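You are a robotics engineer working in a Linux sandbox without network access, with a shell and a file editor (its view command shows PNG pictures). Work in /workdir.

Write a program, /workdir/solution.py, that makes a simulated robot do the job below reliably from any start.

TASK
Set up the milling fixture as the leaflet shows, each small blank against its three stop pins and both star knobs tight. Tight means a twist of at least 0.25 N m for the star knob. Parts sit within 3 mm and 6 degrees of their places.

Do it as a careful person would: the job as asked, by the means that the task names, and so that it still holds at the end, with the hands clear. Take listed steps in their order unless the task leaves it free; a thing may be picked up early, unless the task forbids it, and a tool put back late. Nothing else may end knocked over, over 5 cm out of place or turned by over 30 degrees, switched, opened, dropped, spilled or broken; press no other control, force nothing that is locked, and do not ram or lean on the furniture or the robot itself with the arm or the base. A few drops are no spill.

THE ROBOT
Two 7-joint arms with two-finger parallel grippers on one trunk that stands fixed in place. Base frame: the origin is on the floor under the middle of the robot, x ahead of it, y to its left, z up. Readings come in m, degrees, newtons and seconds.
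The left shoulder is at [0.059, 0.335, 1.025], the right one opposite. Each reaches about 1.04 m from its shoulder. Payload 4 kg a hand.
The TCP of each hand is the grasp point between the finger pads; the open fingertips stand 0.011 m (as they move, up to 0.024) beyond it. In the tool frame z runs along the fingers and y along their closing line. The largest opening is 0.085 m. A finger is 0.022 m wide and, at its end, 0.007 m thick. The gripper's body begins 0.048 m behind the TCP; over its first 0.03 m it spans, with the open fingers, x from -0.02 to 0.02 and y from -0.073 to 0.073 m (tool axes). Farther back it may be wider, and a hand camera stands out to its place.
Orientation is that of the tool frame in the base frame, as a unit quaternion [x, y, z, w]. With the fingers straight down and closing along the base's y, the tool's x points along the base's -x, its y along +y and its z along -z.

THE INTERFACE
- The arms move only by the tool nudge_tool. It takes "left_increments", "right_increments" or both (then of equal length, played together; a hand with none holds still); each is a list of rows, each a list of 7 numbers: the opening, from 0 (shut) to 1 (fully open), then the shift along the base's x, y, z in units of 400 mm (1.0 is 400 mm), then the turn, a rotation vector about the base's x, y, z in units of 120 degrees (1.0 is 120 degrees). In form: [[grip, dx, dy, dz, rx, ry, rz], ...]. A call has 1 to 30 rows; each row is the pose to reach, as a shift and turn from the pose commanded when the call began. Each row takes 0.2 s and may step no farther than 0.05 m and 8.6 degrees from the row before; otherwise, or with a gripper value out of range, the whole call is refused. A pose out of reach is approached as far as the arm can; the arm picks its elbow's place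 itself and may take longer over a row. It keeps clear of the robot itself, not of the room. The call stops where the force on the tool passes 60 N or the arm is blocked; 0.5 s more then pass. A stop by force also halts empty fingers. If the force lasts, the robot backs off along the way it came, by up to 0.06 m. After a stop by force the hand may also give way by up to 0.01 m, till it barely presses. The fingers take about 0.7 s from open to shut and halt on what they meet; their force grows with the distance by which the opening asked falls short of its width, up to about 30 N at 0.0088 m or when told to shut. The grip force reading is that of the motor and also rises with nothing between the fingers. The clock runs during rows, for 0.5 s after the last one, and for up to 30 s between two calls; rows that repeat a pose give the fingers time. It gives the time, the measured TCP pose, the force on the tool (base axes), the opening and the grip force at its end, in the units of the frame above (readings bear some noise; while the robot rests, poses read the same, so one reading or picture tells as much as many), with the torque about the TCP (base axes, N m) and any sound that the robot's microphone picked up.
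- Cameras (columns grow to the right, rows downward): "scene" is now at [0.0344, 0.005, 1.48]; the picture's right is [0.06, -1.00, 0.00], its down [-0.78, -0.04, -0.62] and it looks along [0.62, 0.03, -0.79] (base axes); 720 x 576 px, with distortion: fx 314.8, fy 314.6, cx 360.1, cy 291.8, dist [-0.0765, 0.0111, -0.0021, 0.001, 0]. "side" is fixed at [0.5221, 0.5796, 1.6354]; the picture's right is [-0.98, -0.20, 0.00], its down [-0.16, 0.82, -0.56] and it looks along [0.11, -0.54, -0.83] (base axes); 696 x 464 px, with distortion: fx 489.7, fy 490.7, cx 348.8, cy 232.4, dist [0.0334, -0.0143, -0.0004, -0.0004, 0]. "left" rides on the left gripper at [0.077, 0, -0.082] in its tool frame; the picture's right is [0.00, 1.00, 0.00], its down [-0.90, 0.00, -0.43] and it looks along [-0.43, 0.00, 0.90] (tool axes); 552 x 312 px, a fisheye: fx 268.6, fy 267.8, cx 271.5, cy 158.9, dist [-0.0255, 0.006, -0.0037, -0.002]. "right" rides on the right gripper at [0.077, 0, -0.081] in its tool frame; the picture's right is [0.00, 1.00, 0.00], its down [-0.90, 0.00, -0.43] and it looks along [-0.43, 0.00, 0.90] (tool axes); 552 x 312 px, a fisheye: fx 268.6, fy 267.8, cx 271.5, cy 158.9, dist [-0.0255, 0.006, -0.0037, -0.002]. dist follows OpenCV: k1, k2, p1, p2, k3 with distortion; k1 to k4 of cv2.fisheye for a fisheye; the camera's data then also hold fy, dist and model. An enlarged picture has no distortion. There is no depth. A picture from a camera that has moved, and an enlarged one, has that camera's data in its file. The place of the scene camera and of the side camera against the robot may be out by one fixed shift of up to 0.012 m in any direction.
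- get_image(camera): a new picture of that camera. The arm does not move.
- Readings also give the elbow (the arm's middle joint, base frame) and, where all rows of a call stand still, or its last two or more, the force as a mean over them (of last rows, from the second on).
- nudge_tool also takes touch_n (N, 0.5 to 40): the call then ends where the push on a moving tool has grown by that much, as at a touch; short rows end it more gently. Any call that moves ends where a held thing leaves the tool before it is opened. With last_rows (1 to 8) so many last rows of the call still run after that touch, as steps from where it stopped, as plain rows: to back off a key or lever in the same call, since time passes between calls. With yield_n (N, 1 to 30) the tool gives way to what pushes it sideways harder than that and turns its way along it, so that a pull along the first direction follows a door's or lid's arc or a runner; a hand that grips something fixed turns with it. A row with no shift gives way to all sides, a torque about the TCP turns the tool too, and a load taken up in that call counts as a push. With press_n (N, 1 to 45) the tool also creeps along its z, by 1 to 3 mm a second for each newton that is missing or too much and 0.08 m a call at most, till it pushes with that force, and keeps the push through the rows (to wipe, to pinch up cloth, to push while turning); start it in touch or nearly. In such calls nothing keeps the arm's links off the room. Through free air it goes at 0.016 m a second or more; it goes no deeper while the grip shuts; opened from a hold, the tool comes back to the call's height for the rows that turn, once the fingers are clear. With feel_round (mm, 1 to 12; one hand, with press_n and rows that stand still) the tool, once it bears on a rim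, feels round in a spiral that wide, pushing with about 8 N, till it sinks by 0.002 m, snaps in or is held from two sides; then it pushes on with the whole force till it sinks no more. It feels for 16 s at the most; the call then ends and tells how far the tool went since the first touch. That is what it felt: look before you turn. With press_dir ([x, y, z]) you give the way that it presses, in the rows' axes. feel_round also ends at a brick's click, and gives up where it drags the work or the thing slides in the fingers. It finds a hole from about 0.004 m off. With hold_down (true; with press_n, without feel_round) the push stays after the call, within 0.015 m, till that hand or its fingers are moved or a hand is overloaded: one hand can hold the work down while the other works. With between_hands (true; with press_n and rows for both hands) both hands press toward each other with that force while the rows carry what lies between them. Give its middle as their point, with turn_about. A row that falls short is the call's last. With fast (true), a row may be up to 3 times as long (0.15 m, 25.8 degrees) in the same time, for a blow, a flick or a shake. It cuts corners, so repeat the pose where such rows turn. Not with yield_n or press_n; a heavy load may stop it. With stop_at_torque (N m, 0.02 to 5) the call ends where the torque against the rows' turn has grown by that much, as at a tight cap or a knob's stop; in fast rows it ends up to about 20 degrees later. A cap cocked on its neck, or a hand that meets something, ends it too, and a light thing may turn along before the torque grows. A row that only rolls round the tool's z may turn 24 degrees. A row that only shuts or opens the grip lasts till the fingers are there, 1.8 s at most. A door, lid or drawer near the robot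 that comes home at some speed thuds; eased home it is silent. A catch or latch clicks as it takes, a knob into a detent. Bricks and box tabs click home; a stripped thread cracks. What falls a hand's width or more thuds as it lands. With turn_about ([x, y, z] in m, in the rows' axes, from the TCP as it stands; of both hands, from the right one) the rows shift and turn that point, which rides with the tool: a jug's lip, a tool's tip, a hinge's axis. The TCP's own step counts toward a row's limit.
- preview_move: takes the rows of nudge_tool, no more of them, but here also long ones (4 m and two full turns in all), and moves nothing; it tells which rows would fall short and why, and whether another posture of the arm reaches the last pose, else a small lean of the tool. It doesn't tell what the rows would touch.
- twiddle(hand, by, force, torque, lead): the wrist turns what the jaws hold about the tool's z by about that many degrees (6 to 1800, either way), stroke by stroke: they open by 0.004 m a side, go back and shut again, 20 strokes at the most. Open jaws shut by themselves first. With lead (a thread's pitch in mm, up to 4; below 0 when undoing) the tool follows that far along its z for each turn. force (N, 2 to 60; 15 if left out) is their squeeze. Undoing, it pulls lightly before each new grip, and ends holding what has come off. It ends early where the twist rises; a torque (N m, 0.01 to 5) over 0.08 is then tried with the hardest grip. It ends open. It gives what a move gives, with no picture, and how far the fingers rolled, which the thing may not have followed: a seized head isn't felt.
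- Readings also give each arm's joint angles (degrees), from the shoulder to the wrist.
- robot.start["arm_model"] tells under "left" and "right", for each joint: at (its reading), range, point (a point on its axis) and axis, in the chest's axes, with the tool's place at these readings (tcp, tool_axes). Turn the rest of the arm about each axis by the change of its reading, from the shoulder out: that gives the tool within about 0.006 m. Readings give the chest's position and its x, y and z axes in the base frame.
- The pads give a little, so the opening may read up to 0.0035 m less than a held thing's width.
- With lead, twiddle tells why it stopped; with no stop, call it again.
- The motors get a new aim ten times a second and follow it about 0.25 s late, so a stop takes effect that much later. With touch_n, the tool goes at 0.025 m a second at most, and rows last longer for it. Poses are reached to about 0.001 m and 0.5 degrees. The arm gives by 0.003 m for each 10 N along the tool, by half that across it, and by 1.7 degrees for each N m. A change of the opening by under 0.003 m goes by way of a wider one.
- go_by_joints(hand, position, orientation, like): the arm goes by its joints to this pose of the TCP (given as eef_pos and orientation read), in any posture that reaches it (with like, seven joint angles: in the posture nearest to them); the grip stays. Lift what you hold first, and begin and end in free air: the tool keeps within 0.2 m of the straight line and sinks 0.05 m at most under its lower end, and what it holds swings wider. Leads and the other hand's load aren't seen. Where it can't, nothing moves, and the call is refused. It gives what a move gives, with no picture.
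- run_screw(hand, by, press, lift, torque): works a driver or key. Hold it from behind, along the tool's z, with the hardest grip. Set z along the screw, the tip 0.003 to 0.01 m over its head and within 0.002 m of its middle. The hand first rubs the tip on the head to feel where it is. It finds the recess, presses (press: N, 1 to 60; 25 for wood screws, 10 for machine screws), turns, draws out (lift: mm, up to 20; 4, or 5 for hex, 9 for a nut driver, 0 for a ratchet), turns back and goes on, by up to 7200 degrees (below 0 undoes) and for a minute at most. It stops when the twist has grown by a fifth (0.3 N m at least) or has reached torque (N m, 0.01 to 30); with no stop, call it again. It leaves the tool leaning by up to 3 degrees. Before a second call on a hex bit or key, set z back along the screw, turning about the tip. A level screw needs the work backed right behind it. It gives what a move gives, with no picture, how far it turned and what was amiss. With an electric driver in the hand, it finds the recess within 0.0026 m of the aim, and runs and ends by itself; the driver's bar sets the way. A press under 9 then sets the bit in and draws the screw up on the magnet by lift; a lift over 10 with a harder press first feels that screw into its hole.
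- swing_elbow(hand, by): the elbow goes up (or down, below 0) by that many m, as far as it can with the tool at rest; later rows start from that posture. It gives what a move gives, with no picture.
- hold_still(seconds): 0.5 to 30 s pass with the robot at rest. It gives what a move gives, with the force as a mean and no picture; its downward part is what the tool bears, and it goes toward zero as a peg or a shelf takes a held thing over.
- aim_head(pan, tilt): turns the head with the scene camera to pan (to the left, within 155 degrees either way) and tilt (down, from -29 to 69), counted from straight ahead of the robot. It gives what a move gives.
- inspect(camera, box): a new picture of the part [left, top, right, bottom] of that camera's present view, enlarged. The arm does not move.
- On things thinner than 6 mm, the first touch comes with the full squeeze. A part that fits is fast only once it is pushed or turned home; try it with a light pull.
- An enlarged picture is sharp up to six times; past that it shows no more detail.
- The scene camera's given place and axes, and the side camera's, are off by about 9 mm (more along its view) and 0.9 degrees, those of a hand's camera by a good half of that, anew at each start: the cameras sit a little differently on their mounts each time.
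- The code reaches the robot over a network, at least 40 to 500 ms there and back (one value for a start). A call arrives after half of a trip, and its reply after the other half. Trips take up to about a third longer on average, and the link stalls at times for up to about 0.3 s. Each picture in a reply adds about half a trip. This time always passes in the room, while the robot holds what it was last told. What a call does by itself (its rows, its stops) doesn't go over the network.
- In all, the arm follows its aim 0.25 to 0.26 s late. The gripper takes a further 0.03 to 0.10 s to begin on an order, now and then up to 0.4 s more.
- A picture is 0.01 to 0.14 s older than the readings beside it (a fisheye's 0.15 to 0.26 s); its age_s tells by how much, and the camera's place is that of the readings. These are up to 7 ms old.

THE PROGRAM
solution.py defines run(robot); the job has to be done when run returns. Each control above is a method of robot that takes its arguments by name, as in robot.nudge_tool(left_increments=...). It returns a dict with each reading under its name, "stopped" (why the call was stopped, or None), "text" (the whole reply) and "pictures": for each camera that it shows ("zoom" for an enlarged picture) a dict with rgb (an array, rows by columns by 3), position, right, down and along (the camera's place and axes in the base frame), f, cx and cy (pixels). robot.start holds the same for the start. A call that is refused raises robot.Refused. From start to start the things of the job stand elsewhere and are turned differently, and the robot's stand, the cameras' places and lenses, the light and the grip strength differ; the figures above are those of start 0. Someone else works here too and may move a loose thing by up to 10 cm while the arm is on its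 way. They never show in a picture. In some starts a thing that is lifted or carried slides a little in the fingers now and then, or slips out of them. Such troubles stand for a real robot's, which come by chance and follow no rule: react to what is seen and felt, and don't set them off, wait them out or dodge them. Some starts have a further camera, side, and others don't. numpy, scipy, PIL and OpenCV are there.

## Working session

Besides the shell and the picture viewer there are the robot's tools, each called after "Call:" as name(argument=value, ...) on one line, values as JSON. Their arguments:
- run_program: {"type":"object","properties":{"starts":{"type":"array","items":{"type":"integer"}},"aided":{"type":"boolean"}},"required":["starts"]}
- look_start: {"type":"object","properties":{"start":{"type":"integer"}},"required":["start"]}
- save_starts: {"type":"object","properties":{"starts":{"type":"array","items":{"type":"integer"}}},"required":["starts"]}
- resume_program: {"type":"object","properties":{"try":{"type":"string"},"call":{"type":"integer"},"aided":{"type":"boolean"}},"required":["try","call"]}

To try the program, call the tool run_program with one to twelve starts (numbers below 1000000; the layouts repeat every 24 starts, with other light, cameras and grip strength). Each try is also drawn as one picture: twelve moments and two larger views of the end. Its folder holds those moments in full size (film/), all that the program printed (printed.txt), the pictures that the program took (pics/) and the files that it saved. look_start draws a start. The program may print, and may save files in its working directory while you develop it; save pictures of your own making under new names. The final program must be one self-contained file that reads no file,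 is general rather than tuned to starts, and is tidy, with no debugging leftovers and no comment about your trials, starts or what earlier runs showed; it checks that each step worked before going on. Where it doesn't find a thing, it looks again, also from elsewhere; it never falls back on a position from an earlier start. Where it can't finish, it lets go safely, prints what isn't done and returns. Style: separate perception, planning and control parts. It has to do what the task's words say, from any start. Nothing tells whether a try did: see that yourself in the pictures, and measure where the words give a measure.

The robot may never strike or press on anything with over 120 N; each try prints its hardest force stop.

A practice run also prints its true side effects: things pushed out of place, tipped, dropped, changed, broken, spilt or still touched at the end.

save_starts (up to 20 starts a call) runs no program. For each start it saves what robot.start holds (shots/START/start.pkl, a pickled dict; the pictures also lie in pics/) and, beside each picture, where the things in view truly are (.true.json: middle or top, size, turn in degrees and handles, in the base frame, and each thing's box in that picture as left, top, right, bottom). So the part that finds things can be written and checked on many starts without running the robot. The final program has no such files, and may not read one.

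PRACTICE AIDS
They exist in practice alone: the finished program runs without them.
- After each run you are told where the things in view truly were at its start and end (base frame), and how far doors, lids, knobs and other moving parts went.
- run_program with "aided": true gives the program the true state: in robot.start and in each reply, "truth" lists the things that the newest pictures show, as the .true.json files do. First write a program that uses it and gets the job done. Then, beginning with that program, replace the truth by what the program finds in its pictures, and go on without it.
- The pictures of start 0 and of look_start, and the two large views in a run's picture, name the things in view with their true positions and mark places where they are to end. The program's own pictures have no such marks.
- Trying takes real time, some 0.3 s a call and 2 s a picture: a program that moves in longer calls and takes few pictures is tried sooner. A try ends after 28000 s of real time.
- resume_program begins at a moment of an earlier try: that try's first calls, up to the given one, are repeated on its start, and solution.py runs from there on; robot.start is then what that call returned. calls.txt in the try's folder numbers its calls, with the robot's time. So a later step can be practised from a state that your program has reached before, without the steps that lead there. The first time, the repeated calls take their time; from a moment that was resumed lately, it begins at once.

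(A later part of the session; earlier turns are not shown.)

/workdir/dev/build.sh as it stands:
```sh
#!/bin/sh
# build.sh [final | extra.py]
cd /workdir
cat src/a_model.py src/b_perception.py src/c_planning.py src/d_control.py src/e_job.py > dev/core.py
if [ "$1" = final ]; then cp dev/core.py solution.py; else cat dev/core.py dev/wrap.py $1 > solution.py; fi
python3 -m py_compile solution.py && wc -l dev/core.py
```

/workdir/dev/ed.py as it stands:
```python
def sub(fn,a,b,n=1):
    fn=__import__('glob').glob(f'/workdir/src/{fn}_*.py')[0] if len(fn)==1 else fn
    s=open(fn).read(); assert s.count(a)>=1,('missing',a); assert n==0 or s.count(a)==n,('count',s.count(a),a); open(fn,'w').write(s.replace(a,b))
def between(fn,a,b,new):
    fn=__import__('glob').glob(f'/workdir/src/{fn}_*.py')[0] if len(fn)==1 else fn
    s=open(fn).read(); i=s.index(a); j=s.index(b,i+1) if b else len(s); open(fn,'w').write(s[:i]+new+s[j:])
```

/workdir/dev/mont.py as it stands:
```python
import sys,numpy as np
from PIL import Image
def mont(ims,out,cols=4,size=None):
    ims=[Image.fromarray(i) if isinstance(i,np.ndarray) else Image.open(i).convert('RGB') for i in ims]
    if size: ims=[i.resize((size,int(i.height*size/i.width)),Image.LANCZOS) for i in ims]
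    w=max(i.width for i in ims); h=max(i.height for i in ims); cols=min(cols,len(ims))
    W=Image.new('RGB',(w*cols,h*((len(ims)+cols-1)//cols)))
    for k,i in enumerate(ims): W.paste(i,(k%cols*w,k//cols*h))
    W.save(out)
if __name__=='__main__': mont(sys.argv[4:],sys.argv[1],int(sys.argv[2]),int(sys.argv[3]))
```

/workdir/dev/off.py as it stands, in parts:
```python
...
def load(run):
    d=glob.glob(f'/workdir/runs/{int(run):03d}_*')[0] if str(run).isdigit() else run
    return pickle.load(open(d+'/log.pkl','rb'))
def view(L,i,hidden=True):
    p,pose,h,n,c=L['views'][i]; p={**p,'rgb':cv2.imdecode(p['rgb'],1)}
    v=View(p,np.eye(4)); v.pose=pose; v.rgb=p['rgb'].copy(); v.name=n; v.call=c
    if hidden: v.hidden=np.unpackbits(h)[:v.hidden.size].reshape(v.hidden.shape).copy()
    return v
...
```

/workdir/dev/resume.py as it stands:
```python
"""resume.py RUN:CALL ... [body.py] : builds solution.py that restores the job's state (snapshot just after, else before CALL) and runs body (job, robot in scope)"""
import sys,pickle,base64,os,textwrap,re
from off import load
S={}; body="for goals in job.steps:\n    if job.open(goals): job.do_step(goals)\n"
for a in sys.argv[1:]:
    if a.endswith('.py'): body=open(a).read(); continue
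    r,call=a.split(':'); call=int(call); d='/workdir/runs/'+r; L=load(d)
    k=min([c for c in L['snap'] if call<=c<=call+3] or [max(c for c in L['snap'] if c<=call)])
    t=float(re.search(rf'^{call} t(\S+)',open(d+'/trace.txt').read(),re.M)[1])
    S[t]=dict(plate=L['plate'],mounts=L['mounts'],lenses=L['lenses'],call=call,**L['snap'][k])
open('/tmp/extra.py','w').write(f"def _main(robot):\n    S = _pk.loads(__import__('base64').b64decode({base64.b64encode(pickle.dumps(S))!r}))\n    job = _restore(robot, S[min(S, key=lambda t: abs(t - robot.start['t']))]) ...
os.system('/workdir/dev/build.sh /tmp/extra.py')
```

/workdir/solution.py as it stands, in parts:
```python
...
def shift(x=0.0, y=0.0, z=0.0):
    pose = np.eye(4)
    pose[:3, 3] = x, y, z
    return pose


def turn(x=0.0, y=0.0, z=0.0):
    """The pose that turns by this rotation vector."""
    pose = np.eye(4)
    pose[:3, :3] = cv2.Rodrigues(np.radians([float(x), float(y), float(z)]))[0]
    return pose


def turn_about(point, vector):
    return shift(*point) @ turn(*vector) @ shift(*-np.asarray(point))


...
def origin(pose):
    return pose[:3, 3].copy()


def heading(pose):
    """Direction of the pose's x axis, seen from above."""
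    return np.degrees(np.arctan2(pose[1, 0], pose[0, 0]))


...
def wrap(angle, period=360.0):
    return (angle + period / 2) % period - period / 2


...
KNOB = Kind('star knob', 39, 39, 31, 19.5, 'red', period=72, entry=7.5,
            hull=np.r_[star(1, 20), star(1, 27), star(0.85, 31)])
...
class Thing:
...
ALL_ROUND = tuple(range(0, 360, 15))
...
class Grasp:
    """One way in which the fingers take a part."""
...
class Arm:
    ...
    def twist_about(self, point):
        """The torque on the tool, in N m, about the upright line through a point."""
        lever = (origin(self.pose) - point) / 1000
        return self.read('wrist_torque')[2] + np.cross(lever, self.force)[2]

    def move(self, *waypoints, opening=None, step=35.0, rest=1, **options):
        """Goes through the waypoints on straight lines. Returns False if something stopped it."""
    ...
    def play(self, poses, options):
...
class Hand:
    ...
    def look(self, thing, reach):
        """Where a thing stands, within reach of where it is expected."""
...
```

```bash
cd /workdir/dev; python3 - <<'E'
from ed import sub
sub('c','Grasp(26, 0.8, 7, ALL_ROUND, 8)','Grasp(26, 0.1, 9.5, ALL_ROUND, 8)')
E
python3 resume.py 033_start121:538; tail -3 ../solution.py | cut -c1-150
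```

```text
1923 dev/core.py
    job = _restore(robot, S[min(S, key=lambda t: abs(t - robot.start['t']))])
    for goals in job.steps:
        if job.open(goals): job.do_step(goals)
```

Call:
resume_program(try="033_start121", call=538, aided=true)

```text
start 121: the program ran to its end; ended at 1814 s after 371 calls; force stops 0; side effects: none; picture: runs/045_start121/film.png
truly, at the start (base frame, m): rest button middle [0.583, 0.357, 0.759], turned -94.0 degrees; rest button middle [0.579, 0.311, 0.759], turned -94.0 degrees; rest button middle [0.576, 0.265, 0.759], turned -94.0 degrees; rest button middle [0.629, 0.353, 0.759], turned -94.0 degrees; rest button middle [0.625, 0.308, 0.759], turned -94.0 degrees; rest button middle [0.622, 0.262, 0.759], turned -94.0 degrees; stop pin middle [0.562, -0.176, 0.767], turned -80.0 degrees; stop pin middle [0.57, -0.221, 0.767], turned -80.0 degrees; stop pin middle [0.578, -0.267, 0.767], turned -80.0 degrees; stop pin middle [0.607, -0.168, 0.767], turned -80.0 degrees; stop pin middle [0.615, -0.213, 0.767], turned -80.0 degrees; stop pin middle [0.624, -0.259, 0.767], turned -80.0 degrees; small blank middle [0.726, 0.21, 0.75], turned -88.0 degrees; bridge clamp middle [0.753, 0.302, 0.747], turned 25.0 degrees; thick washer middle [0.568, 0.083, 0.754], turned -102.0 degrees; small blank middle [0.73, -0.174, 0.75], turned -96.0 degrees
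truly, at the end (base frame, m): rest button middle [0.689, 0.08, 0.764], turned -105.0 degrees; rest button middle [0.723, -0.014, 0.764], turned -75.0 degrees; rest button middle [0.755, 0.08, 0.764], turned -120.0 degrees; rest button middle [0.689, 0.0, 0.765], turned -75.0 degrees; stop pin middle [0.759, 0.113, 0.773], turned -44.0 degrees; stop pin middle [0.759, -0.032, 0.773], turned 169.0 degrees; stop pin middle [0.689, -0.033, 0.773], turned 152.0 degrees; stop pin middle [0.689, 0.112, 0.773], turned -70.0 degrees; stop pin middle [0.781, 0.084, 0.773], turned -45.0 degrees; stop pin middle [0.781, -0.004, 0.773], turned -68.0 degrees; small blank middle [0.724, 0.084, 0.786], turned -90.0 degrees; bridge clamp middle [0.756, 0.04, 0.803], turned -90.0 degrees; thick washer middle [0.757, 0.04, 0.812], turned -120.0 degrees; small blank middle [0.725, -0.005, 0.786], turned -89.0 degrees; bridge clamp middle [0.693, 0.039, 0.803], turned 90.0 degrees; thick washer middle [0.693, 0.04, 0.812], turned -160.0 degrees
Trying again, as the thick washer is not where it should be.
Trying again, as the thick washer is not where it should be.
real 828s cpu 71s
```

```bash
cd /workdir/dev; cat tw.py fin.py; python3 tw.py 045_start121 | cut -c1-900; python3 fin.py 045_start121 | cut -c1-400; head -5 ../runs/045_start121/calls.txt | cut -c1-200; tail -12 ../runs/045_start121/calls.txt | cut -c1-250
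```

```text
import re,sys
import numpy as np
for r in sys.argv[1:]:
    for t in open(f'/workdir/runs/{r}/trace.txt').read().split('>> screw_down')[1:]:
        t=t.split('>> ')[0]; out=[]; n=0
        for l in t.split('\n'):
            if 'stop_at' in l: n+=1
            if ' n4 g0' in l:
                F=np.linalg.norm([float(v) for v in re.search(r'F \[(.*?)\]',l)[1].split()])
                out.append(str(int(100*float(re.search(r'T \[\S+ \S+ (\S+)\]',l)[1])))+(f'({F:.0f}N)' if F>8 else '')); g=re.search(r'w\S+/(\d+)',l)[1]
            elif ' n2 g48' in l and out and out[-1]!='|': out.append('|')
        print(r,'g',g,'n',n,' '.join(out))
"""fin.py RUN...: last knob twists and last truth of non-peg things"""
import re,sys
for r in sys.argv[1:]:
    L=open(f'/workdir/runs/{r}/trace.txt').read().split('\n'); out=[]
    for i,l in enumerate(L):
        if l.startswith('>> screw_down'):
            j=i+1; T=[]; Z=[]
            while not L[j].startswith(('>>','!!','  =','  survey','##')) :
                m=re.search(r'<\S+ \S+ (\S+) .*T \[\S+ \S+ (\S+)\] w(\S+)',L[j])
                if m and ' g0 ' in L[j] and 'go_by' not in L[j]: T.append(m[2]); Z.append(float(m[1])); w=m[3]
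                j+=1
            out.append(f'n{len(T)} dz{Z[0]-Z[-1]:.1f} w{w} T '+' '.join(T[-4:]))
    print(r,' | '.join(out))
045_start121 g 21 n 27 31 23 | 25 27 10 7 0 20 17 27 22 14 12 25 | 26 23 12 8 22 18 22 18 13 3 23 | 28 21
045_start121 g 21 n 26 25 24 28 | 26 11 10 18 28 30 28 22 -3 6 19 | 27 17 12 17 27 28 18 17 -9 19 | 26 22 8 1 14 35
045_start121 n83 dz5.9 w37.1/21 T 0.23 0.02 0.28 0.21 | n84 dz6.5 w36.1/21 T 0.08 0.01 0.14 0.35
1 5.6 s nudge_tool
2 7.8 s go_by_joints
3 13.6 s nudge_tool
4 13.8 s inspect
5 14.1 s inspect
898 1795.9 s nudge_tool
899 1797.4 s nudge_tool
900 1798.9 s nudge_tool
901 1800.4 s nudge_tool
902 1801.9 s nudge_tool
903 1803.4 s nudge_tool
904 1805.7 s nudge_tool
905 1807.6 s nudge_tool
906 1811.6 s nudge_tool
907 1811.8 s inspect
908 1812.1 s inspect
909 1814.0 s inspect
```

```bash
cd /workdir/dev; awk '/>> screw_down/{n++} n==1' ../runs/045_start121/trace.txt | grep -v "g48" | sed -E 's/d\[[^]]*\]//; s/.stop_at_torque.: //' | cut -c1-170 | sed -n '1,8p;44,90p'; python3 tw.py $(ls ../runs | grep -E "^03[13]_|^036") 2>/dev/null | cut -c1-150
```

```text
>> screw_down <756.7 39.6 815.9 h-0.0 t0.0>
608 t1209.7 r  n7 g0  {0.35, 'press_n': 3.0, 'press_dir': [0, 0, -1]} <752.1 41.7 862.2 h-5.8 t21.9> F [ 2.  -0.1  2.4] T [0.02, 0.04, 0.0] w35.5/20   
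612 t1216.6 r  n2 g0   <753.8 35.4 862.7 h65.9 t21.7> F [ 0.4 -1.8  0.2] T [-0.03, -0.01, 0.01] w35.8/21   
613 t1219.7 r  n11 g0  {0.35, 'press_n': 3.0, 'press_dir': [0, 0, -1]} <751.5 41.8 862.2 h-6.1 t21.8> F [-0.2 -1.8  2.4] T [-0.01, 0.06, -0.03] w35.8/21   
617 t1226.4 r  n2 g0   <753.6 35.8 862.8 h65.9 t21.8> F [ 0.4 -0.3  1.1] T [-0.02, 0.03, 0.0] w35.5/20   
618 t1229.4 r  n11 g0  {0.35, 'press_n': 3.0, 'press_dir': [0, 0, -1]} <752.2 41.7 862.5 h-6.0 t21.9> F [1.  0.1 2.8] T [0.01, 0.02, 0.04] w35.5/20   
621 t1234.9 r  n2 g0   <753.8 35.7 861.2 h66.1 t21.9> F [-0.2 -0.1  0. ] T [-0.01, 0.0, -0.02] w35.7/21   
622 t1237.8 r  n11 g0  {0.35} <751.9 41.7 861.1 h-6.1 t21.8> F [0.7 1.  0.2] T [0.0, 0.03, 0.0] w35.7/20   
694 t1393.3 r  n11 g0  {0.35} <752.7 41.5 857.3 h-6.1 t21.8> F [1.3 1.2 0.2] T [-0.05, 0.01, -0.04] w36.3/21   
697 t1400.3 r  n2 g0   <754.2 37.1 857.4 h65.8 t21.5> F [-0.2 -0.5  0.9] T [-0.07, -0.11, 0.01] w35.7/20   
698 t1403.2 r  n11 g0  {0.35} <753.4 41.5 856.9 h-6.0 t21.5> F [ 0.7 -1.   1. ] T [0.07, 0.04, -0.05] w35.7/21   
701 t1408.7 r  n2 g0   <753.5 35.5 857.2 h66.1 t21.7> F [ 0.1 -0.5  0.1] T [0.01, -0.01, -0.01] w36.2/21   
702 t1411.6 r  n11 g0  {0.35} <751.8 41.9 857.0 h-6.1 t21.5> F [-1.6 -1.   0.8] T [0.02, 0.0, -0.03] w36.2/21   
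705 t1417.7 r  n2 g0   <753.4 35.0 856.5 h65.8 t21.5> F [-1.4 -0.7  0.5] T [0.0, 0.02, -0.02] w35.8/22   
706 t1420.6 r  n11 g0  {0.35} <750.9 41.8 856.2 h-6.2 t21.7> F [-3.4  1.7  0.5] T [-0.03, -0.03, -0.02] w35.8/20   
709 t1426.3 r  n2 g0   <753.5 34.8 855.4 h65.7 t21.7> F [-0.1 -0.1  0.3] T [0.01, 0.01, -0.01] w35.6/21   
710 t1429.2 r  n11 g0  {0.35} <751.1 41.8 854.8 h-6.2 t21.7> F [-1.5 -0.8 -0.4] T [-0.01, 0.14, 0.07] w35.6/21   
713 t1435.3 r  n2 g0   <753.7 35.9 856.5 h65.7 t21.9> F [ 0.4 -0.2  0.4] T [0.01, 0.01, 0.01] w36.5/21   
714 t1438.0 r  n11 g0  {0.35} <751.7 40.2 856.4 h11.4 t22.0> F [-1.1 -0.9 -1.2] T [0.02, 0.0, -0.19] w36.5/21  STOP the torque grew by the amount asked 
715 t1439.5 r  n4 g0   <752.6 40.8 856.1 h5.5 t21.9> F [ 2.9  0.7 -0.1] T [-0.1, -0.11, 0.31] w36.5/20   
716 t1441.0 r  n4 g0   <751.8 40.9 856.3 h-0.7 t21.7> F [2.6 0.5 0.2] T [-0.05, -0.05, 0.23] w36.9/20   
719 t1446.5 r  n2 g0   <754.6 35.2 856.8 h71.9 t21.6> F [2.  0.4 0.1] T [0.03, 0.02, 0.01] w36.2/20   
720 t1448.0 r  n4 g0   <754.6 36.1 857.0 h65.1 t21.6> F [3.7 0.5 0.5] T [0.06, -0.02, 0.25] w36.3/21   
721 t1449.5 r  n4 g0   <755.2 37.2 856.7 h59.0 t22.1> F [ 5.9  2.6 -0.1] T [0.1, -0.15, 0.27] w36.8/20   
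722 t1451.0 r  n4 g0   <754.6 36.4 856.7 h52.6 t21.8> F [ 4.8  2.  -0. ] T [0.06, -0.04, 0.1] w36.8/21   
723 t1452.5 r  n4 g0   <753.4 35.5 856.6 h46.1 t21.9> F [ 3.  -1.2  0.2] T [0.09, 0.03, 0.07] w36.8/21   
724 t1454.0 r  n4 g0   <753.3 35.7 856.6 h39.7 t21.8> F [ 3.  -0.9 -0.2] T [-0.01, -0.02, 0.0] w35.8/21   
725 t1455.5 r  n4 g0   <752.5 35.8 856.6 h33.4 t21.5> F [ 2.  -1.9  0.2] T [0.1, 0.02, 0.2] w36.4/21   
726 t1457.0 r  n4 g0   <751.9 36.9 856.6 h27.1 t21.5> F [ 1.6 -2.4  0.6] T [-0.09, 0.0, 0.17] w36.4/21   
727 t1458.5 r  n4 g0   <751.1 37.8 856.5 h21.2 t21.7> F [ 1.9 -1.9  0.2] T [0.0, 0.0, 0.27] w36.5/21   
728 t1460.0 r  n4 g0   <751.1 38.8 856.2 h14.8 t21.7> F [ 0.8 -2.2  0.2] T [-0.11, -0.06, 0.22] w37.1/21   
729 t1461.7 r  n4 g0   <751.0 39.9 856.2 h8.5 t21.8> F [ 1.4 -0.7  0. ] T [-0.01, -0.04, 0.14] w36.8/21   
730 t1463.2 r  n4 g0   <751.3 41.0 856.3 h1.9 t21.7> F [ 1.2  1.9 -0.2] T [-0.11, -0.04, 0.12] w36.2/21   
731 t1464.7 r  n4 g0   <751.4 41.4 856.3 h-4.3 t21.7> F [-0.8  1.4 -0.2] T [0.0, -0.02, 0.25] w36.6/21   
734 t1470.4 r  n2 g0   <753.6 34.4 856.7 h67.8 t21.8> F [ 1.8 -0.4 -0.1] T [-0.02, 0.05, 0.08] w36.1/21   
735 t1471.9 r  n4 g0   <754.1 35.5 856.6 h61.3 t21.8> F [4.3 0.2 0.1] T [0.11, -0.02, 0.26] w36.9/21   
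736 t1473.4 r  n4 g0   <753.6 35.1 856.5 h54.8 t21.7> F [ 2.8 -0.3  0.3] T [-0.1, -0.15, 0.23] w37.1/21   
737 t1474.9 r  n4 g0   <753.5 35.3 856.4 h48.2 t21.4> F [ 3.  -1.5  0.1] T [-0.05, -0.1, 0.12] w37.1/21   
738 t1476.4 r  n4 g0   <752.8 35.3 856.3 h41.2 t21.6> F [ 2.8 -2.3  0.1] T [-0.03, -0.02, 0.08] w36.8/21   
739 t1477.9 r  n4 g0   <752.9 35.8 856.2 h34.6 t21.5> F [ 2.5 -2.9  0.6] T [0.08, -0.02, 0.22] w35.9/21   
740 t1479.4 r  n4 g0   <752.3 36.7 856.3 h28.0 t21.6> F [ 1.2 -2.5  0.4] T [-0.11, -0.05, 0.18] w36.6/21   
741 t1480.9 r  n4 g0   <752.5 38.0 856.0 h21.7 t21.8> F [ 2.  -1.5  0.3] T [0.1, -0.03, 0.22] w36.6/21   
742 t1482.4 r  n4 g0   <751.9 38.8 856.1 h14.7 t21.6> F [ 0.9 -2.6  0.3] T [-0.02, -0.06, 0.18] w36.9/21   
743 t1483.9 r  n4 g0   <751.5 40.0 856.0 h8.1 t21.5> F [ 0.4 -2.6 -0.1] T [0.07, 0.03, 0.13] w36.9/21   
744 t1486.2 r  n4 g0   <751.8 41.1 856.3 h1.0 t21.5> F [ 1.4 -0.3  0.1] T [0.04, 0.01, 0.03] w36.6/21   
745 t1487.7 r  n4 g0   <752.3 41.4 856.5 h-5.5 t21.8> F [ 3.5  1.8 -0. ] T [-0.08, -0.01, 0.23] w36.7/21   
748 t1494.9 r  n2 g0   <753.3 34.1 856.5 h66.3 t21.8> F [ 0.3 -0.1  0.1] T [-0.03, -0.03, 0.02] w36.1/21   
      truth small blank [0.724, 0.084, 0.786] yaw -90.0 tilt 0 
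749 t1496.5 r  n4 g0   <753.6 35.6 856.5 h60.1 t21.9> F [ 3.5  0.6 -0.1] T [-0.07, -0.12, 0.28] w36.8/21   
750 t1498.0 r  n4 g0   <753.5 35.7 856.3 h53.8 t21.8> F [ 3.4  0.1 -0.1] T [0.04, -0.01, 0.21] w37.1/21   
751 t1499.5 r  n3 g44   <752.5 36.7 856.2 h53.2 t21.7> F [ 0.4 -0.2  0.1] T [-0.01, 0.0, -0.01] w43.8/0   
752 t1501.4 r  n6 g44   <753.2 35.2 902.2 h53.0 t21.5> F [-0.2 -0.4  0.2] T [0.03, 0.01, -0.01] w43.8/0   
## snapshot 752 18 1
>> fit Transfer('left', star knob<545.0 185.6 740.4 h-21.0 t0.0>, <-4.0 -2.8 38.6 h18.0 t22.0>, 36, <692.7 39.7 815.9 h-48.0 t0.0>, 0.08, 16) star knob<692.7 39.7 815.9 h
753 t1505.8 r  n18 g44   <500.6 -448.9 1000.9 h-15.0 t15.2> F [-0.2 -0.7  0.1] T [0.02, -0.01, -0.03] w43.8/0 q [-16, 12, -1, 102, 0, 49, 0]  
031_start100 g 28 n 27 32 | 33 38 25 56 35 43
031_start100 g 28 n 26 22 34 26 18(10N) 26 11 31 28 33 26 18 | 14 0 32 44
031_start101 g 28 n 27 26 35 | 49 34 28 43 26 14 43 31 27 28 | 17 41 34
031_start101 g 29 n 27 37 42 34 64
031_start82 g 21 n 27 16 10 3 14 17 26 18 10 17 22 | 35 28 37 26 12
031_start82 g 21 n 27 16 23 9 2 24 32 37 | 12 23 15 23 26 22 15 0 24 34
031_start96 g 41 n 27 39 35 | 40 37 68
031_start96 g 42 n 25 7 24 23 27 28 18 28 34 38 40 54
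031_start97 g 43 n 27 45 45 | 48
031_start97 g 43 n 26 26 23 28 34 47 46 | 12 54 55 43
031_start98 g 25 n 27 26 28 | 30 42 36 21 13 12 23 25 23 23 12 | 21 30
031_start98 g 24 n 26 34 40 35 30 37 14 | 30(9N) 35 44 21 17 -4 35 39 40
031_start99 g 32 n 27 46 55 32
031_start99 g 33 n 26 7 20 20 32 52 50
033_start120 g 28 n 27 35 45 23 20 22 19 | 24 27 23 31 24 17 26 41 21
033_start120 g 28 n 26 30 30 42 34 44 28 9 9 10 34 46 | 14 20 22 14
033_start125 g 23 n 27 23 22 19 | 23 20 13 22 25 14 21 12 17 37 26 | 31 35
033_start125 g 23 n 26 36 35 26 28 | 25 19 12 22 19 17 14 17 9 31 25
033_start126 g 34 n 27 24 39 | 48 47
033_start126 g 35 n 26 -1 16 28 43 42 51
033_start127 g 27 n 27 30 40 | 34 50 45
033_start127 g 27 n 94 
033_start127 g 26 n 6 35 32 24 11(10N) 26 17 | 26 22 33 37 35 20 20 45 37
033_start128 g 34 n 27 43 52 53
033_start128 g 33 n 27 25 18 39 41 56
033_start129 g 30 n 27 30 41 | 41 34 32 20(8N) 11 16 28 20 36 24 23 | 12 48
033_start129 g 29 n 26 25 26 28 28 34 | 22 22 10 9 31 38 40 41 23 13
033_start130 g 21 n 27 26 41 34 40 17 20 2 21 25 37 22 14 | 13 23 28
033_start130 g 20 n 26 25 17 32 42 28 27 24 18 20 31 31 | 17 23 11 20
036_start144 g 29 n 27 23 28 | 52 55
036_start144 g 29 n 26 31 23 21 42 37 | 44 36 47 45 37 27 25 50 49 51
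036_start145 g 32 n 27 30 43 | 41 42
036_start145 g 32 n 25 19 19 17 20 17 17 27 36 37 41 | 57
036_start146 g 41 n 27 33 | 35 52 46
036_start146 g 41 n 26 52 24 74 35 62
036_start147 g 21 n 27 33 39 24 19 38 22 | 24 24 34 26 21 5 37 39 22
036_start147 g 19 n 26 17 36 46 43 39 21 27 19 8 32 38 | 17 3 0 14
036_start148 g 25 n 27 37 33 | 39 38 43 37 53
036_start148 g 24 n 26 33 28 27 19 41 49 | 24 27 23 10 21 46 24 14 15
036_start149 g 36 n 27 21 30 | 51 45
036_start149 g 36 n 27 6 27 45 51 43
036_start150 g 21 n 27 21 | 24 19 10 -2 18 11 24 15 6 15 28 22 | 26 22 10 2 22 27 24 21 6 26 | 40 40 32
036_start150 g 20 n 26 17 3 2 31 19 | 1 -1 19 25 15 19 8 -2 31 17 34
036_start151 g 25 n 27 32 28 | 35 37 49 35 21 15 15 28 23 36 23 | -5 23
036_start151 g 29 n 25 7 1 15 28 27 33 47 51
036_start152 g 41 n 27 49 62 52
036_start152 g 41 n 27 19 49 55 43
036_start153 g 22 n 27 23 | 26 24 6 25 21 27 34 23 21 12 -5 15 | 28 27 15 27 20 17 32
036_start153 g 22 n 27 28 15 20 10 16 39 39 | 21 21 28 -1 28 33 25 15
036_start154 g 34 n 27 31 | 39 32 28 44 49 41
036_start154 g 34 n 27 60 33 21 24 8 43 | 39 16 22 3 34 53 31 12 12
036_start155 g 39 n 27 30 44 | 48 45
036_start155 g 38 n 26 43 45 45
```

```bash
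cd /workdir/dev; cat > /tmp/body.py <<'E'
goal = job.steps[5][0]
hand = job.hands['right']; arm = hand.arm
axis = origin(goal.pose); seated = turn_about(axis, (0, 0, 30 - heading(arm.pose))) @ arm.pose
def at(a): return turn_about(axis, (0, 0, a)) @ seated
def now(): return wrap(heading(arm.aim) - heading(seated))
def arc(end, step=8.1): return [at(v) for v in np.linspace(now(), end, int(abs(end - now()) / step) + 2)[1:]]
def yaw():
    arm.move(opening=48, rest=2); arm.move(*arc(0), rest=2)
    try: return wrap(heading(hand.look(Thing(KNOB, goal.pose), 7.0)), 72)
    except Trouble: return np.nan
print('yaw', yaw())
for step, thr in [(8.1, .35), (8.1, .4), (8.1, .45), (8.1, .5), (8.1, .6), (8.1, .6), (16, .45), (16, .55), (16, .7), (25, .55), (25, .7), (25, .9)]:
    arm.move(*arc(36)); arm.move(opening=0.0, rest=2); t0 = arm.twist_about(axis)
    p = arc(-36, step)
    ok = arm.play(p + p[-1:] * 2, {'stop_at_torque': thr, **({'fast': True} if step > 9 else {})})
    a, t, F = wrap(heading(arm.pose) - heading(seated)), arm.twist_about(axis), arm.force
    print(step, thr, 'ran' if ok else 'STOP', f't0 {t0:.2f} a {a:.0f} t {t:.2f}', F, f'yaw {yaw():.1f}')
E
python3 resume.py 045_start121:750 /tmp/body.py; sed -n 750p ../runs/045_start121/calls.txt; tail -2 ../solution.py | cut -c1-100
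```

```text
1923 dev/core.py
750 1498.0 s nudge_tool
        a, t, F = wrap(heading(arm.pose) - heading(seated)), arm.twist_about(axis), arm.force
        print(step, thr, 'ran' if ok else 'STOP', f't0 {t0:.2f} a {a:.0f} t {t:.2f}', F, f'yaw {yaw(
```

Call:
resume_program(try="045_start121", call=750, aided=true)

```text
start 121: the program ran to its end; ended at 1632 s after 75 calls; force stops 0; side effects: none; picture: runs/046_start121/film.png
truly, at the start (base frame, m): rest button middle [0.583, 0.357, 0.759], turned -94.0 degrees; rest button middle [0.579, 0.311, 0.759], turned -94.0 degrees; rest button middle [0.576, 0.265, 0.759], turned -94.0 degrees; rest button middle [0.629, 0.353, 0.759], turned -94.0 degrees; rest button middle [0.625, 0.308, 0.759], turned -94.0 degrees; rest button middle [0.622, 0.262, 0.759], turned -94.0 degrees; stop pin middle [0.562, -0.176, 0.767], turned -80.0 degrees; stop pin middle [0.57, -0.221, 0.767], turned -80.0 degrees; stop pin middle [0.578, -0.267, 0.767], turned -80.0 degrees; stop pin middle [0.607, -0.168, 0.767], turned -80.0 degrees; stop pin middle [0.615, -0.213, 0.767], turned -80.0 degrees; stop pin middle [0.624, -0.259, 0.767], turned -80.0 degrees; small blank middle [0.726, 0.21, 0.75], turned -88.0 degrees; bridge clamp middle [0.753, 0.302, 0.747], turned 25.0 degrees; thick washer middle [0.568, 0.083, 0.754], turned -102.0 degrees; small blank middle [0.73, -0.174, 0.75], turned -96.0 degrees
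truly, at the end (base frame, m): stop pin middle [0.759, 0.113, 0.773], turned -44.0 degrees; stop pin middle [0.759, -0.032, 0.773], turned 169.0 degrees; stop pin middle [0.689, -0.033, 0.773], turned 152.0 degrees; stop pin middle [0.689, 0.112, 0.773], turned -70.0 degrees; stop pin middle [0.781, 0.084, 0.773], turned -45.0 degrees; stop pin middle [0.781, -0.004, 0.773], turned -68.0 degrees; small blank middle [0.724, 0.084, 0.786], turned -89.0 degrees; bridge clamp middle [0.756, 0.04, 0.803], turned -89.0 degrees; thick washer middle [0.757, 0.041, 0.812], turned -120.0 degrees; small blank middle [0.725, -0.004, 0.786], turned -89.0 degrees; bridge clamp middle [0.693, 0.039, 0.803], turned 90.0 degrees; thick washer middle [0.693, 0.04, 0.813], turned -160.0 degrees; star knob middle [0.543, 0.185, 0.755], turned -74.0 degrees; star knob middle [0.757, 0.041, 0.83], turned 172.0 degrees; washer rest middle [0.562, 0.055, 0.746], turned -102.0 degrees; fixture leaflet middle [1.003, 0.056, 0.873], turned -87.0 degrees
yaw 16.48322231931388
8.1 0.35 ran t0 0.04 a -36 t 0.26 [ 0.3  1.6 -0.2] yaw 15.2
8.1 0.4 ran t0 -0.07 a -36 t 0.31 [2.2 0.8 0.1] yaw 14.4
8.1 0.45 ran t0 -0.05 a -36 t 0.27 [ 2.5  3.  -0.1] yaw 13.7
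8.1 0.5 ran t0 0.01 a -36 t 0.29 [1.9 2.3 0.3] yaw 13.0
8.1 0.6 ran t0 0.04 a -36 t 0.19 [-0.5  2.5  0.1] yaw 12.5
8.1 0.6 ran t0 0.09 a -36 t 0.14 [ 0.5  1.9 -0.3] yaw 11.8
16 0.45 ran t0 -0.03 a -36 t 0.17 [0.7 3.3 0. ] yaw 11.2
16 0.55 ran t0 0.07 a -36 t 0.08 [-0.8  2.3  0.7] yaw 10.6
16 0.7 ran t0 0.02 a -36 t 0.10 [ 0.3  2.4 -0.1] yaw 10.3
25 0.55 ran t0 -0.07 a -36 t -0.01 [0.2 1.4 0.2] yaw 9.9
25 0.7 ran t0 -0.05 a -36 t 0.04 [ 0.8  3.6 -0. ] yaw 9.7
25 0.9 ran t0 -0.05 a -36 t 0.07 [-0.1  2.5 -0. ] yaw 9.2
real 147s cpu 2s
```

```bash
cd /workdir/runs; for r in 037_start150 038_start150 039_start150 040_start153; do echo == $r; cut -c1-260 $r/printed.txt | head -24; done; cd ../dev; python3 tw.py 039_start150 040_start153 | cut -c1-400
```

```text
== 037_start150
13 4 [18, 20, 4, 3, 25, 47, 34, 31, 25, 15, 3, 18, 20, 20, 26, 21] [31, 34, 47]
13 -4 [21, 8, 11, 4, 4, 33, 41, -4, 5, 38, 46, 50, 48, 54, 35, 38] [48, 50, 54]
13 -1 [40, 20, 12, 7, 2, 0, 12, 25, 41, 39, 23, 12, 2, -2, 31, 26] [39, 40, 41]
13 1.5 [43, 34, 20, 19, 15, 8, -2, 27, 39, 33, 25, 19, 8, 7, 22, 24] [34, 39, 43]
13 6.5 [29, 28, 29, 15, 17, -10, 8, 36, 42, 24, 27, 22, 11, -5, 7, 31] [31, 36, 42]
13 9 [26, 26, 31, 35, 14, 28, 54, 57, 62, 53, 66, -3, 6, 23, 24, 26] [57, 62, 66]
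13 12 [29, 21, 37, -8, -3, 35, 42, 41, 45, 46, 0, 4, 9, 16, 16, 16] [42, 45, 46]
19 2 [16, 32, 32, 25, 28, 5, -2, 3, 11, 36, 35, 25, 8, 15, 7, 3] [32, 35, 36]
8 6 [-2, 28, 27, 31, 10, -1, 19, -2, 18, 40, 38, 32, 26, 11, 1, 12] [32, 38, 40]
13 4 [-3, 24, 34, 43, 32, 20, 17, -4, 6, 25, 48, 30, 24, 21, 16, -5] [34, 43, 48]
real 497s cpu 2s
== 038_start150
13 8 [34, 36, 14, 30, 55, 58, 49, 58, 64, -1, 12, 15] [58, 58, 64] F 26
13 10 [7, 2, 18, 24, 23, 1, 54, 46, 53, 60, 5, 13] [53, 54, 60] F 23
13 -3 [0, 0, -1, 6, 0, 4, 2, 6, 3, 5, 7, 4] [6, 6, 7] F 27
13 -5 [6, -6, 46, 36, 9, 19, 2, -7, 31, 35, 2, 53] [36, 46, 53] F 14
13 9 [13, 13, 18, 33, 31, 11, 39, 63, 60, 57, 9, 16] [57, 60, 63] F 23
13 -4 [15, -10, 1, 28, 30, 18, 9, -3, 28, 27, 26, 2] [28, 28, 30] F 5
13 11 [5, 15, 20, 18, 26, 2, 49, 45, 43, 51, 6, 14] [45, 49, 51] F 21
13 -6 [18, 19, 27, -3, -1, -5, -4, -3, -3, 5, 7, 3] [18, 19, 27] F 23
13 7 [13, 5, 21, 13, 34, 26, 5, 4, 28, 38, 21, 25] [28, 34, 38] F 6
13 -2 [7, 13, 16, 40, 18, 30, 12, 7, 15, 36, 29, 19] [30, 36, 40] F 4
real 397s cpu 1s
== 039_start150
real 544s cpu 5s
== 040_start153
real 397s cpu 4s
039_start150 g 20 n 27 27 | 43 28 23 16 7 19 19 26 19 13 20 | 31 32 33 16 23 31 18 27 27 10 8 | 8 34 38 13 7 33 21 17 24 14 8 | 32 46
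039_start150 g 21 n 26 17 26 9 12 26 | 4 5 41 23 17 12 6 27 20 35 28 | 7 23 34 25 27 13 1 22 17 21 27 | 5 20 31 31 27 9 6 14 22 23 | 3 26(8N) 27 32 26 18 20
040_start153 g 21 n 27 31 | 26 32 12 27 22 14 27 23 18 7 7 19 | 15 24 27(10N) 25(14N) 45(15N) 51(15N)
040_start153 g 22 n 27 30 28 33 19 4 22 32 36 28 | 12 27 37 43 40
```

```bash
cd /workdir/dev; python3 - <<'E'
from off import *
L=load('/workdir/runs/046_start121')
a=view(L,0).rgb
L=load('/workdir/runs/045_start121')
ids=[i for i,v in enumerate(L['views']) if 590<v[4]<760]
print([(i,L['views'][i][3],L['views'][i][4]) for i in ids])
mont([a]+[view(L,i).rgb for i in ids[-2:]],'/tmp/m.png',3,500)
E
```

```text
[(21, 'scene', 593), (22, 'scene', 594), (23, 'scene', 595), (24, 'right', 597), (25, 'left', 755)]
```

View /tmp/m.png

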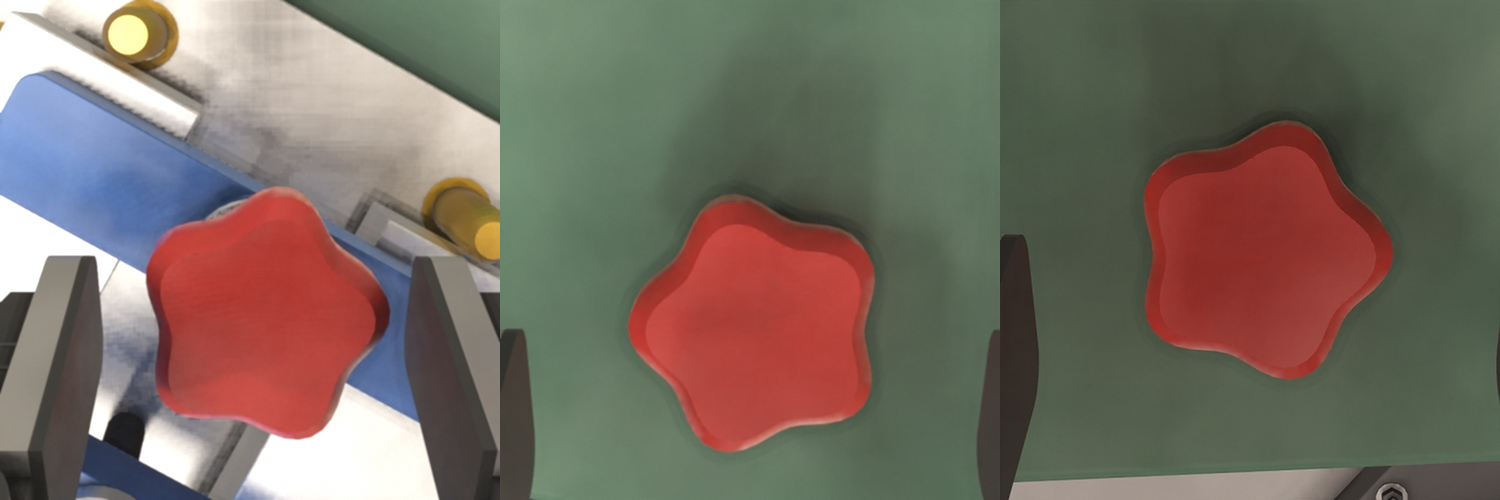

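```bash
cd /workdir/dev; cat > /tmp/body.py <<'E'
goal = job.steps[5][0]
hand = job.hands['right']; arm = hand.arm
axis = origin(goal.pose); seated = turn_about(axis, (0, 0, 30 - heading(arm.pose))) @ arm.pose
off = np.zeros(3)
def at(a): return turn_about(axis, (0, 0, a)) @ shift(*turn(z=30)[:3, :3] @ off) @ seated
def now(): return wrap(heading(arm.aim) - heading(seated))
def arc(end, step=8.1): return [at(v) for v in np.linspace(now(), end, int(abs(end - now()) / step) + 2)[1:]]
def yaw():
    arm.move(opening=66, rest=2); off[:] = 0; arm.move(*arc(0), rest=2)
    try: p = hand.look(Thing(KNOB, goal.pose), 7.0); return np.r_[wrap(heading(p), 72), (origin(p) - axis)[:2]]
    except Trouble: return np.nan
print('yaw', yaw())
for dx, dy in [(0, 4), (0, -4), (0, 8), (0, -8), (3, 0), (5, 0), (7, 0)]:
    off[:] = dx, dy, 0
    arm.move(*arc(38)); arm.move(opening=0.0, rest=2); T = []; F = []
    for k in range(11):
        arm.move(*arc(now() - 7), rest=3); T.append(int(100 * arm.twist_about(axis))); F.append(int(np.linalg.norm(arm.force)))
    print(dx, dy, T, F, 'yaw', yaw())
E
python3 resume.py 045_start121:750 /tmp/body.py; tail -2 ../solution.py | cut -c1-100
```

```text
1923 dev/core.py
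            arm.move(*arc(now() - 7), rest=3); T.append(int(100 * arm.twist_about(axis))); F.append(
        print(dx, dy, T, F, 'yaw', yaw())
```

Call:
resume_program(try="045_start121", call=750, aided=true)

```text
start 121: the program ran to its end; ended at 1672 s after 115 calls; force stops 0; side effects: none; picture: runs/047_start121/film.png
truly, at the start (base frame, m): rest button middle [0.583, 0.357, 0.759], turned -94.0 degrees; rest button middle [0.579, 0.311, 0.759], turned -94.0 degrees; rest button middle [0.576, 0.265, 0.759], turned -94.0 degrees; rest button middle [0.629, 0.353, 0.759], turned -94.0 degrees; rest button middle [0.625, 0.308, 0.759], turned -94.0 degrees; rest button middle [0.622, 0.262, 0.759], turned -94.0 degrees; stop pin middle [0.562, -0.176, 0.767], turned -80.0 degrees; stop pin middle [0.57, -0.221, 0.767], turned -80.0 degrees; stop pin middle [0.578, -0.267, 0.767], turned -80.0 degrees; stop pin middle [0.607, -0.168, 0.767], turned -80.0 degrees; stop pin middle [0.615, -0.213, 0.767], turned -80.0 degrees; stop pin middle [0.624, -0.259, 0.767], turned -80.0 degrees; small blank middle [0.726, 0.21, 0.75], turned -88.0 degrees; bridge clamp middle [0.753, 0.302, 0.747], turned 25.0 degrees; thick washer middle [0.568, 0.083, 0.754], turned -102.0 degrees; small blank middle [0.73, -0.174, 0.75], turned -96.0 degrees
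truly, at the end (base frame, m): rest button middle [0.723, 0.094, 0.764], turned 59.0 degrees; rest button middle [0.755, 0.0, 0.764], turned -75.0 degrees; rest button middle [0.689, 0.0, 0.765], turned -75.0 degrees; stop pin middle [0.759, 0.113, 0.773], turned -44.0 degrees; stop pin middle [0.759, -0.032, 0.773], turned 169.0 degrees; stop pin middle [0.689, -0.033, 0.773], turned 151.0 degrees; stop pin middle [0.689, 0.112, 0.773], turned -70.0 degrees; stop pin middle [0.781, 0.084, 0.773], turned -45.0 degrees; stop pin middle [0.781, -0.004, 0.773], turned -68.0 degrees; small blank middle [0.724, 0.085, 0.786], turned -89.0 degrees; bridge clamp middle [0.756, 0.04, 0.803], turned -89.0 degrees; thick washer middle [0.757, 0.041, 0.812], turned -120.0 degrees; small blank middle [0.725, -0.004, 0.786], turned -89.0 degrees; bridge clamp middle [0.693, 0.039, 0.803], turned 90.0 degrees; thick washer middle [0.693, 0.04, 0.813], turned -160.0 degrees; star knob middle [0.543, 0.185, 0.755], turned -74.0 degrees
yaw [16.3  0.4  0.1]
0 4 [40, 25, 18, 9, 16, 21, 18, 14, 14, 16, 26] [7, 6, 4, 5, 5, 5, 4, 4, 3, 3, 2] yaw [14.2  0.5  0.1]
0 -4 [38, 24, 16, 11, 8, 27, 24, 21, 20, 12, 17] [3, 3, 3, 3, 4, 3, 3, 4, 4, 5, 6] yaw [12.6  0.4 -0. ]
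0 8 [30, 30, 22, 18, 0, 27, 17, 26, 15, 11, 30] [10, 8, 7, 7, 8, 8, 7, 7, 7, 7, 7] yaw [11.1  0.4 -0. ]
0 -8 [34, 26, 20, 11, 4, 22, 21, 26, 25, 21, 25] [7, 7, 6, 5, 5, 5, 5, 6, 6, 7, 8] yaw [9.7 0.5 0.1]
3 0 [30, 24, 28, 10, 7, 36, 21, 28, 14, 7, 15] [1, 0, 2, 3, 2, 3, 2, 3, 1, 0, 2] yaw [8.5 0.4 0.2]
5 0 [23, 31, 19, 12, 7, 23, 13, 28, 24, 12, 3] [1, 3, 2, 3, 5, 2, 2, 3, 2, 1, 2] yaw [7.3 0.4 0.1]
7 0 [4, 33, -9, 17, 44, 48, 36, 45, 8, 16, 16] [2, 5, 7, 13, 15, 18, 21, 25, 24, 26, 27] yaw [ 3.8  0.5 -0.2]
real 252s cpu 2s
```

```bash
cd /workdir/dev; ./build.sh; tail -3 ../solution.py | cut -c1-100
```

```text
1923 dev/core.py
        j = _JOB[0] if _JOB else None
        _pk.dump(dict(views=[({**p, 'rgb': cv2.imencode('.png', p['rgb'])[1]}, pose, np.packbits(h),
        print(f'real {_time.time()-t0:.0f}s cpu {_time.process_time():.0f}s')
```

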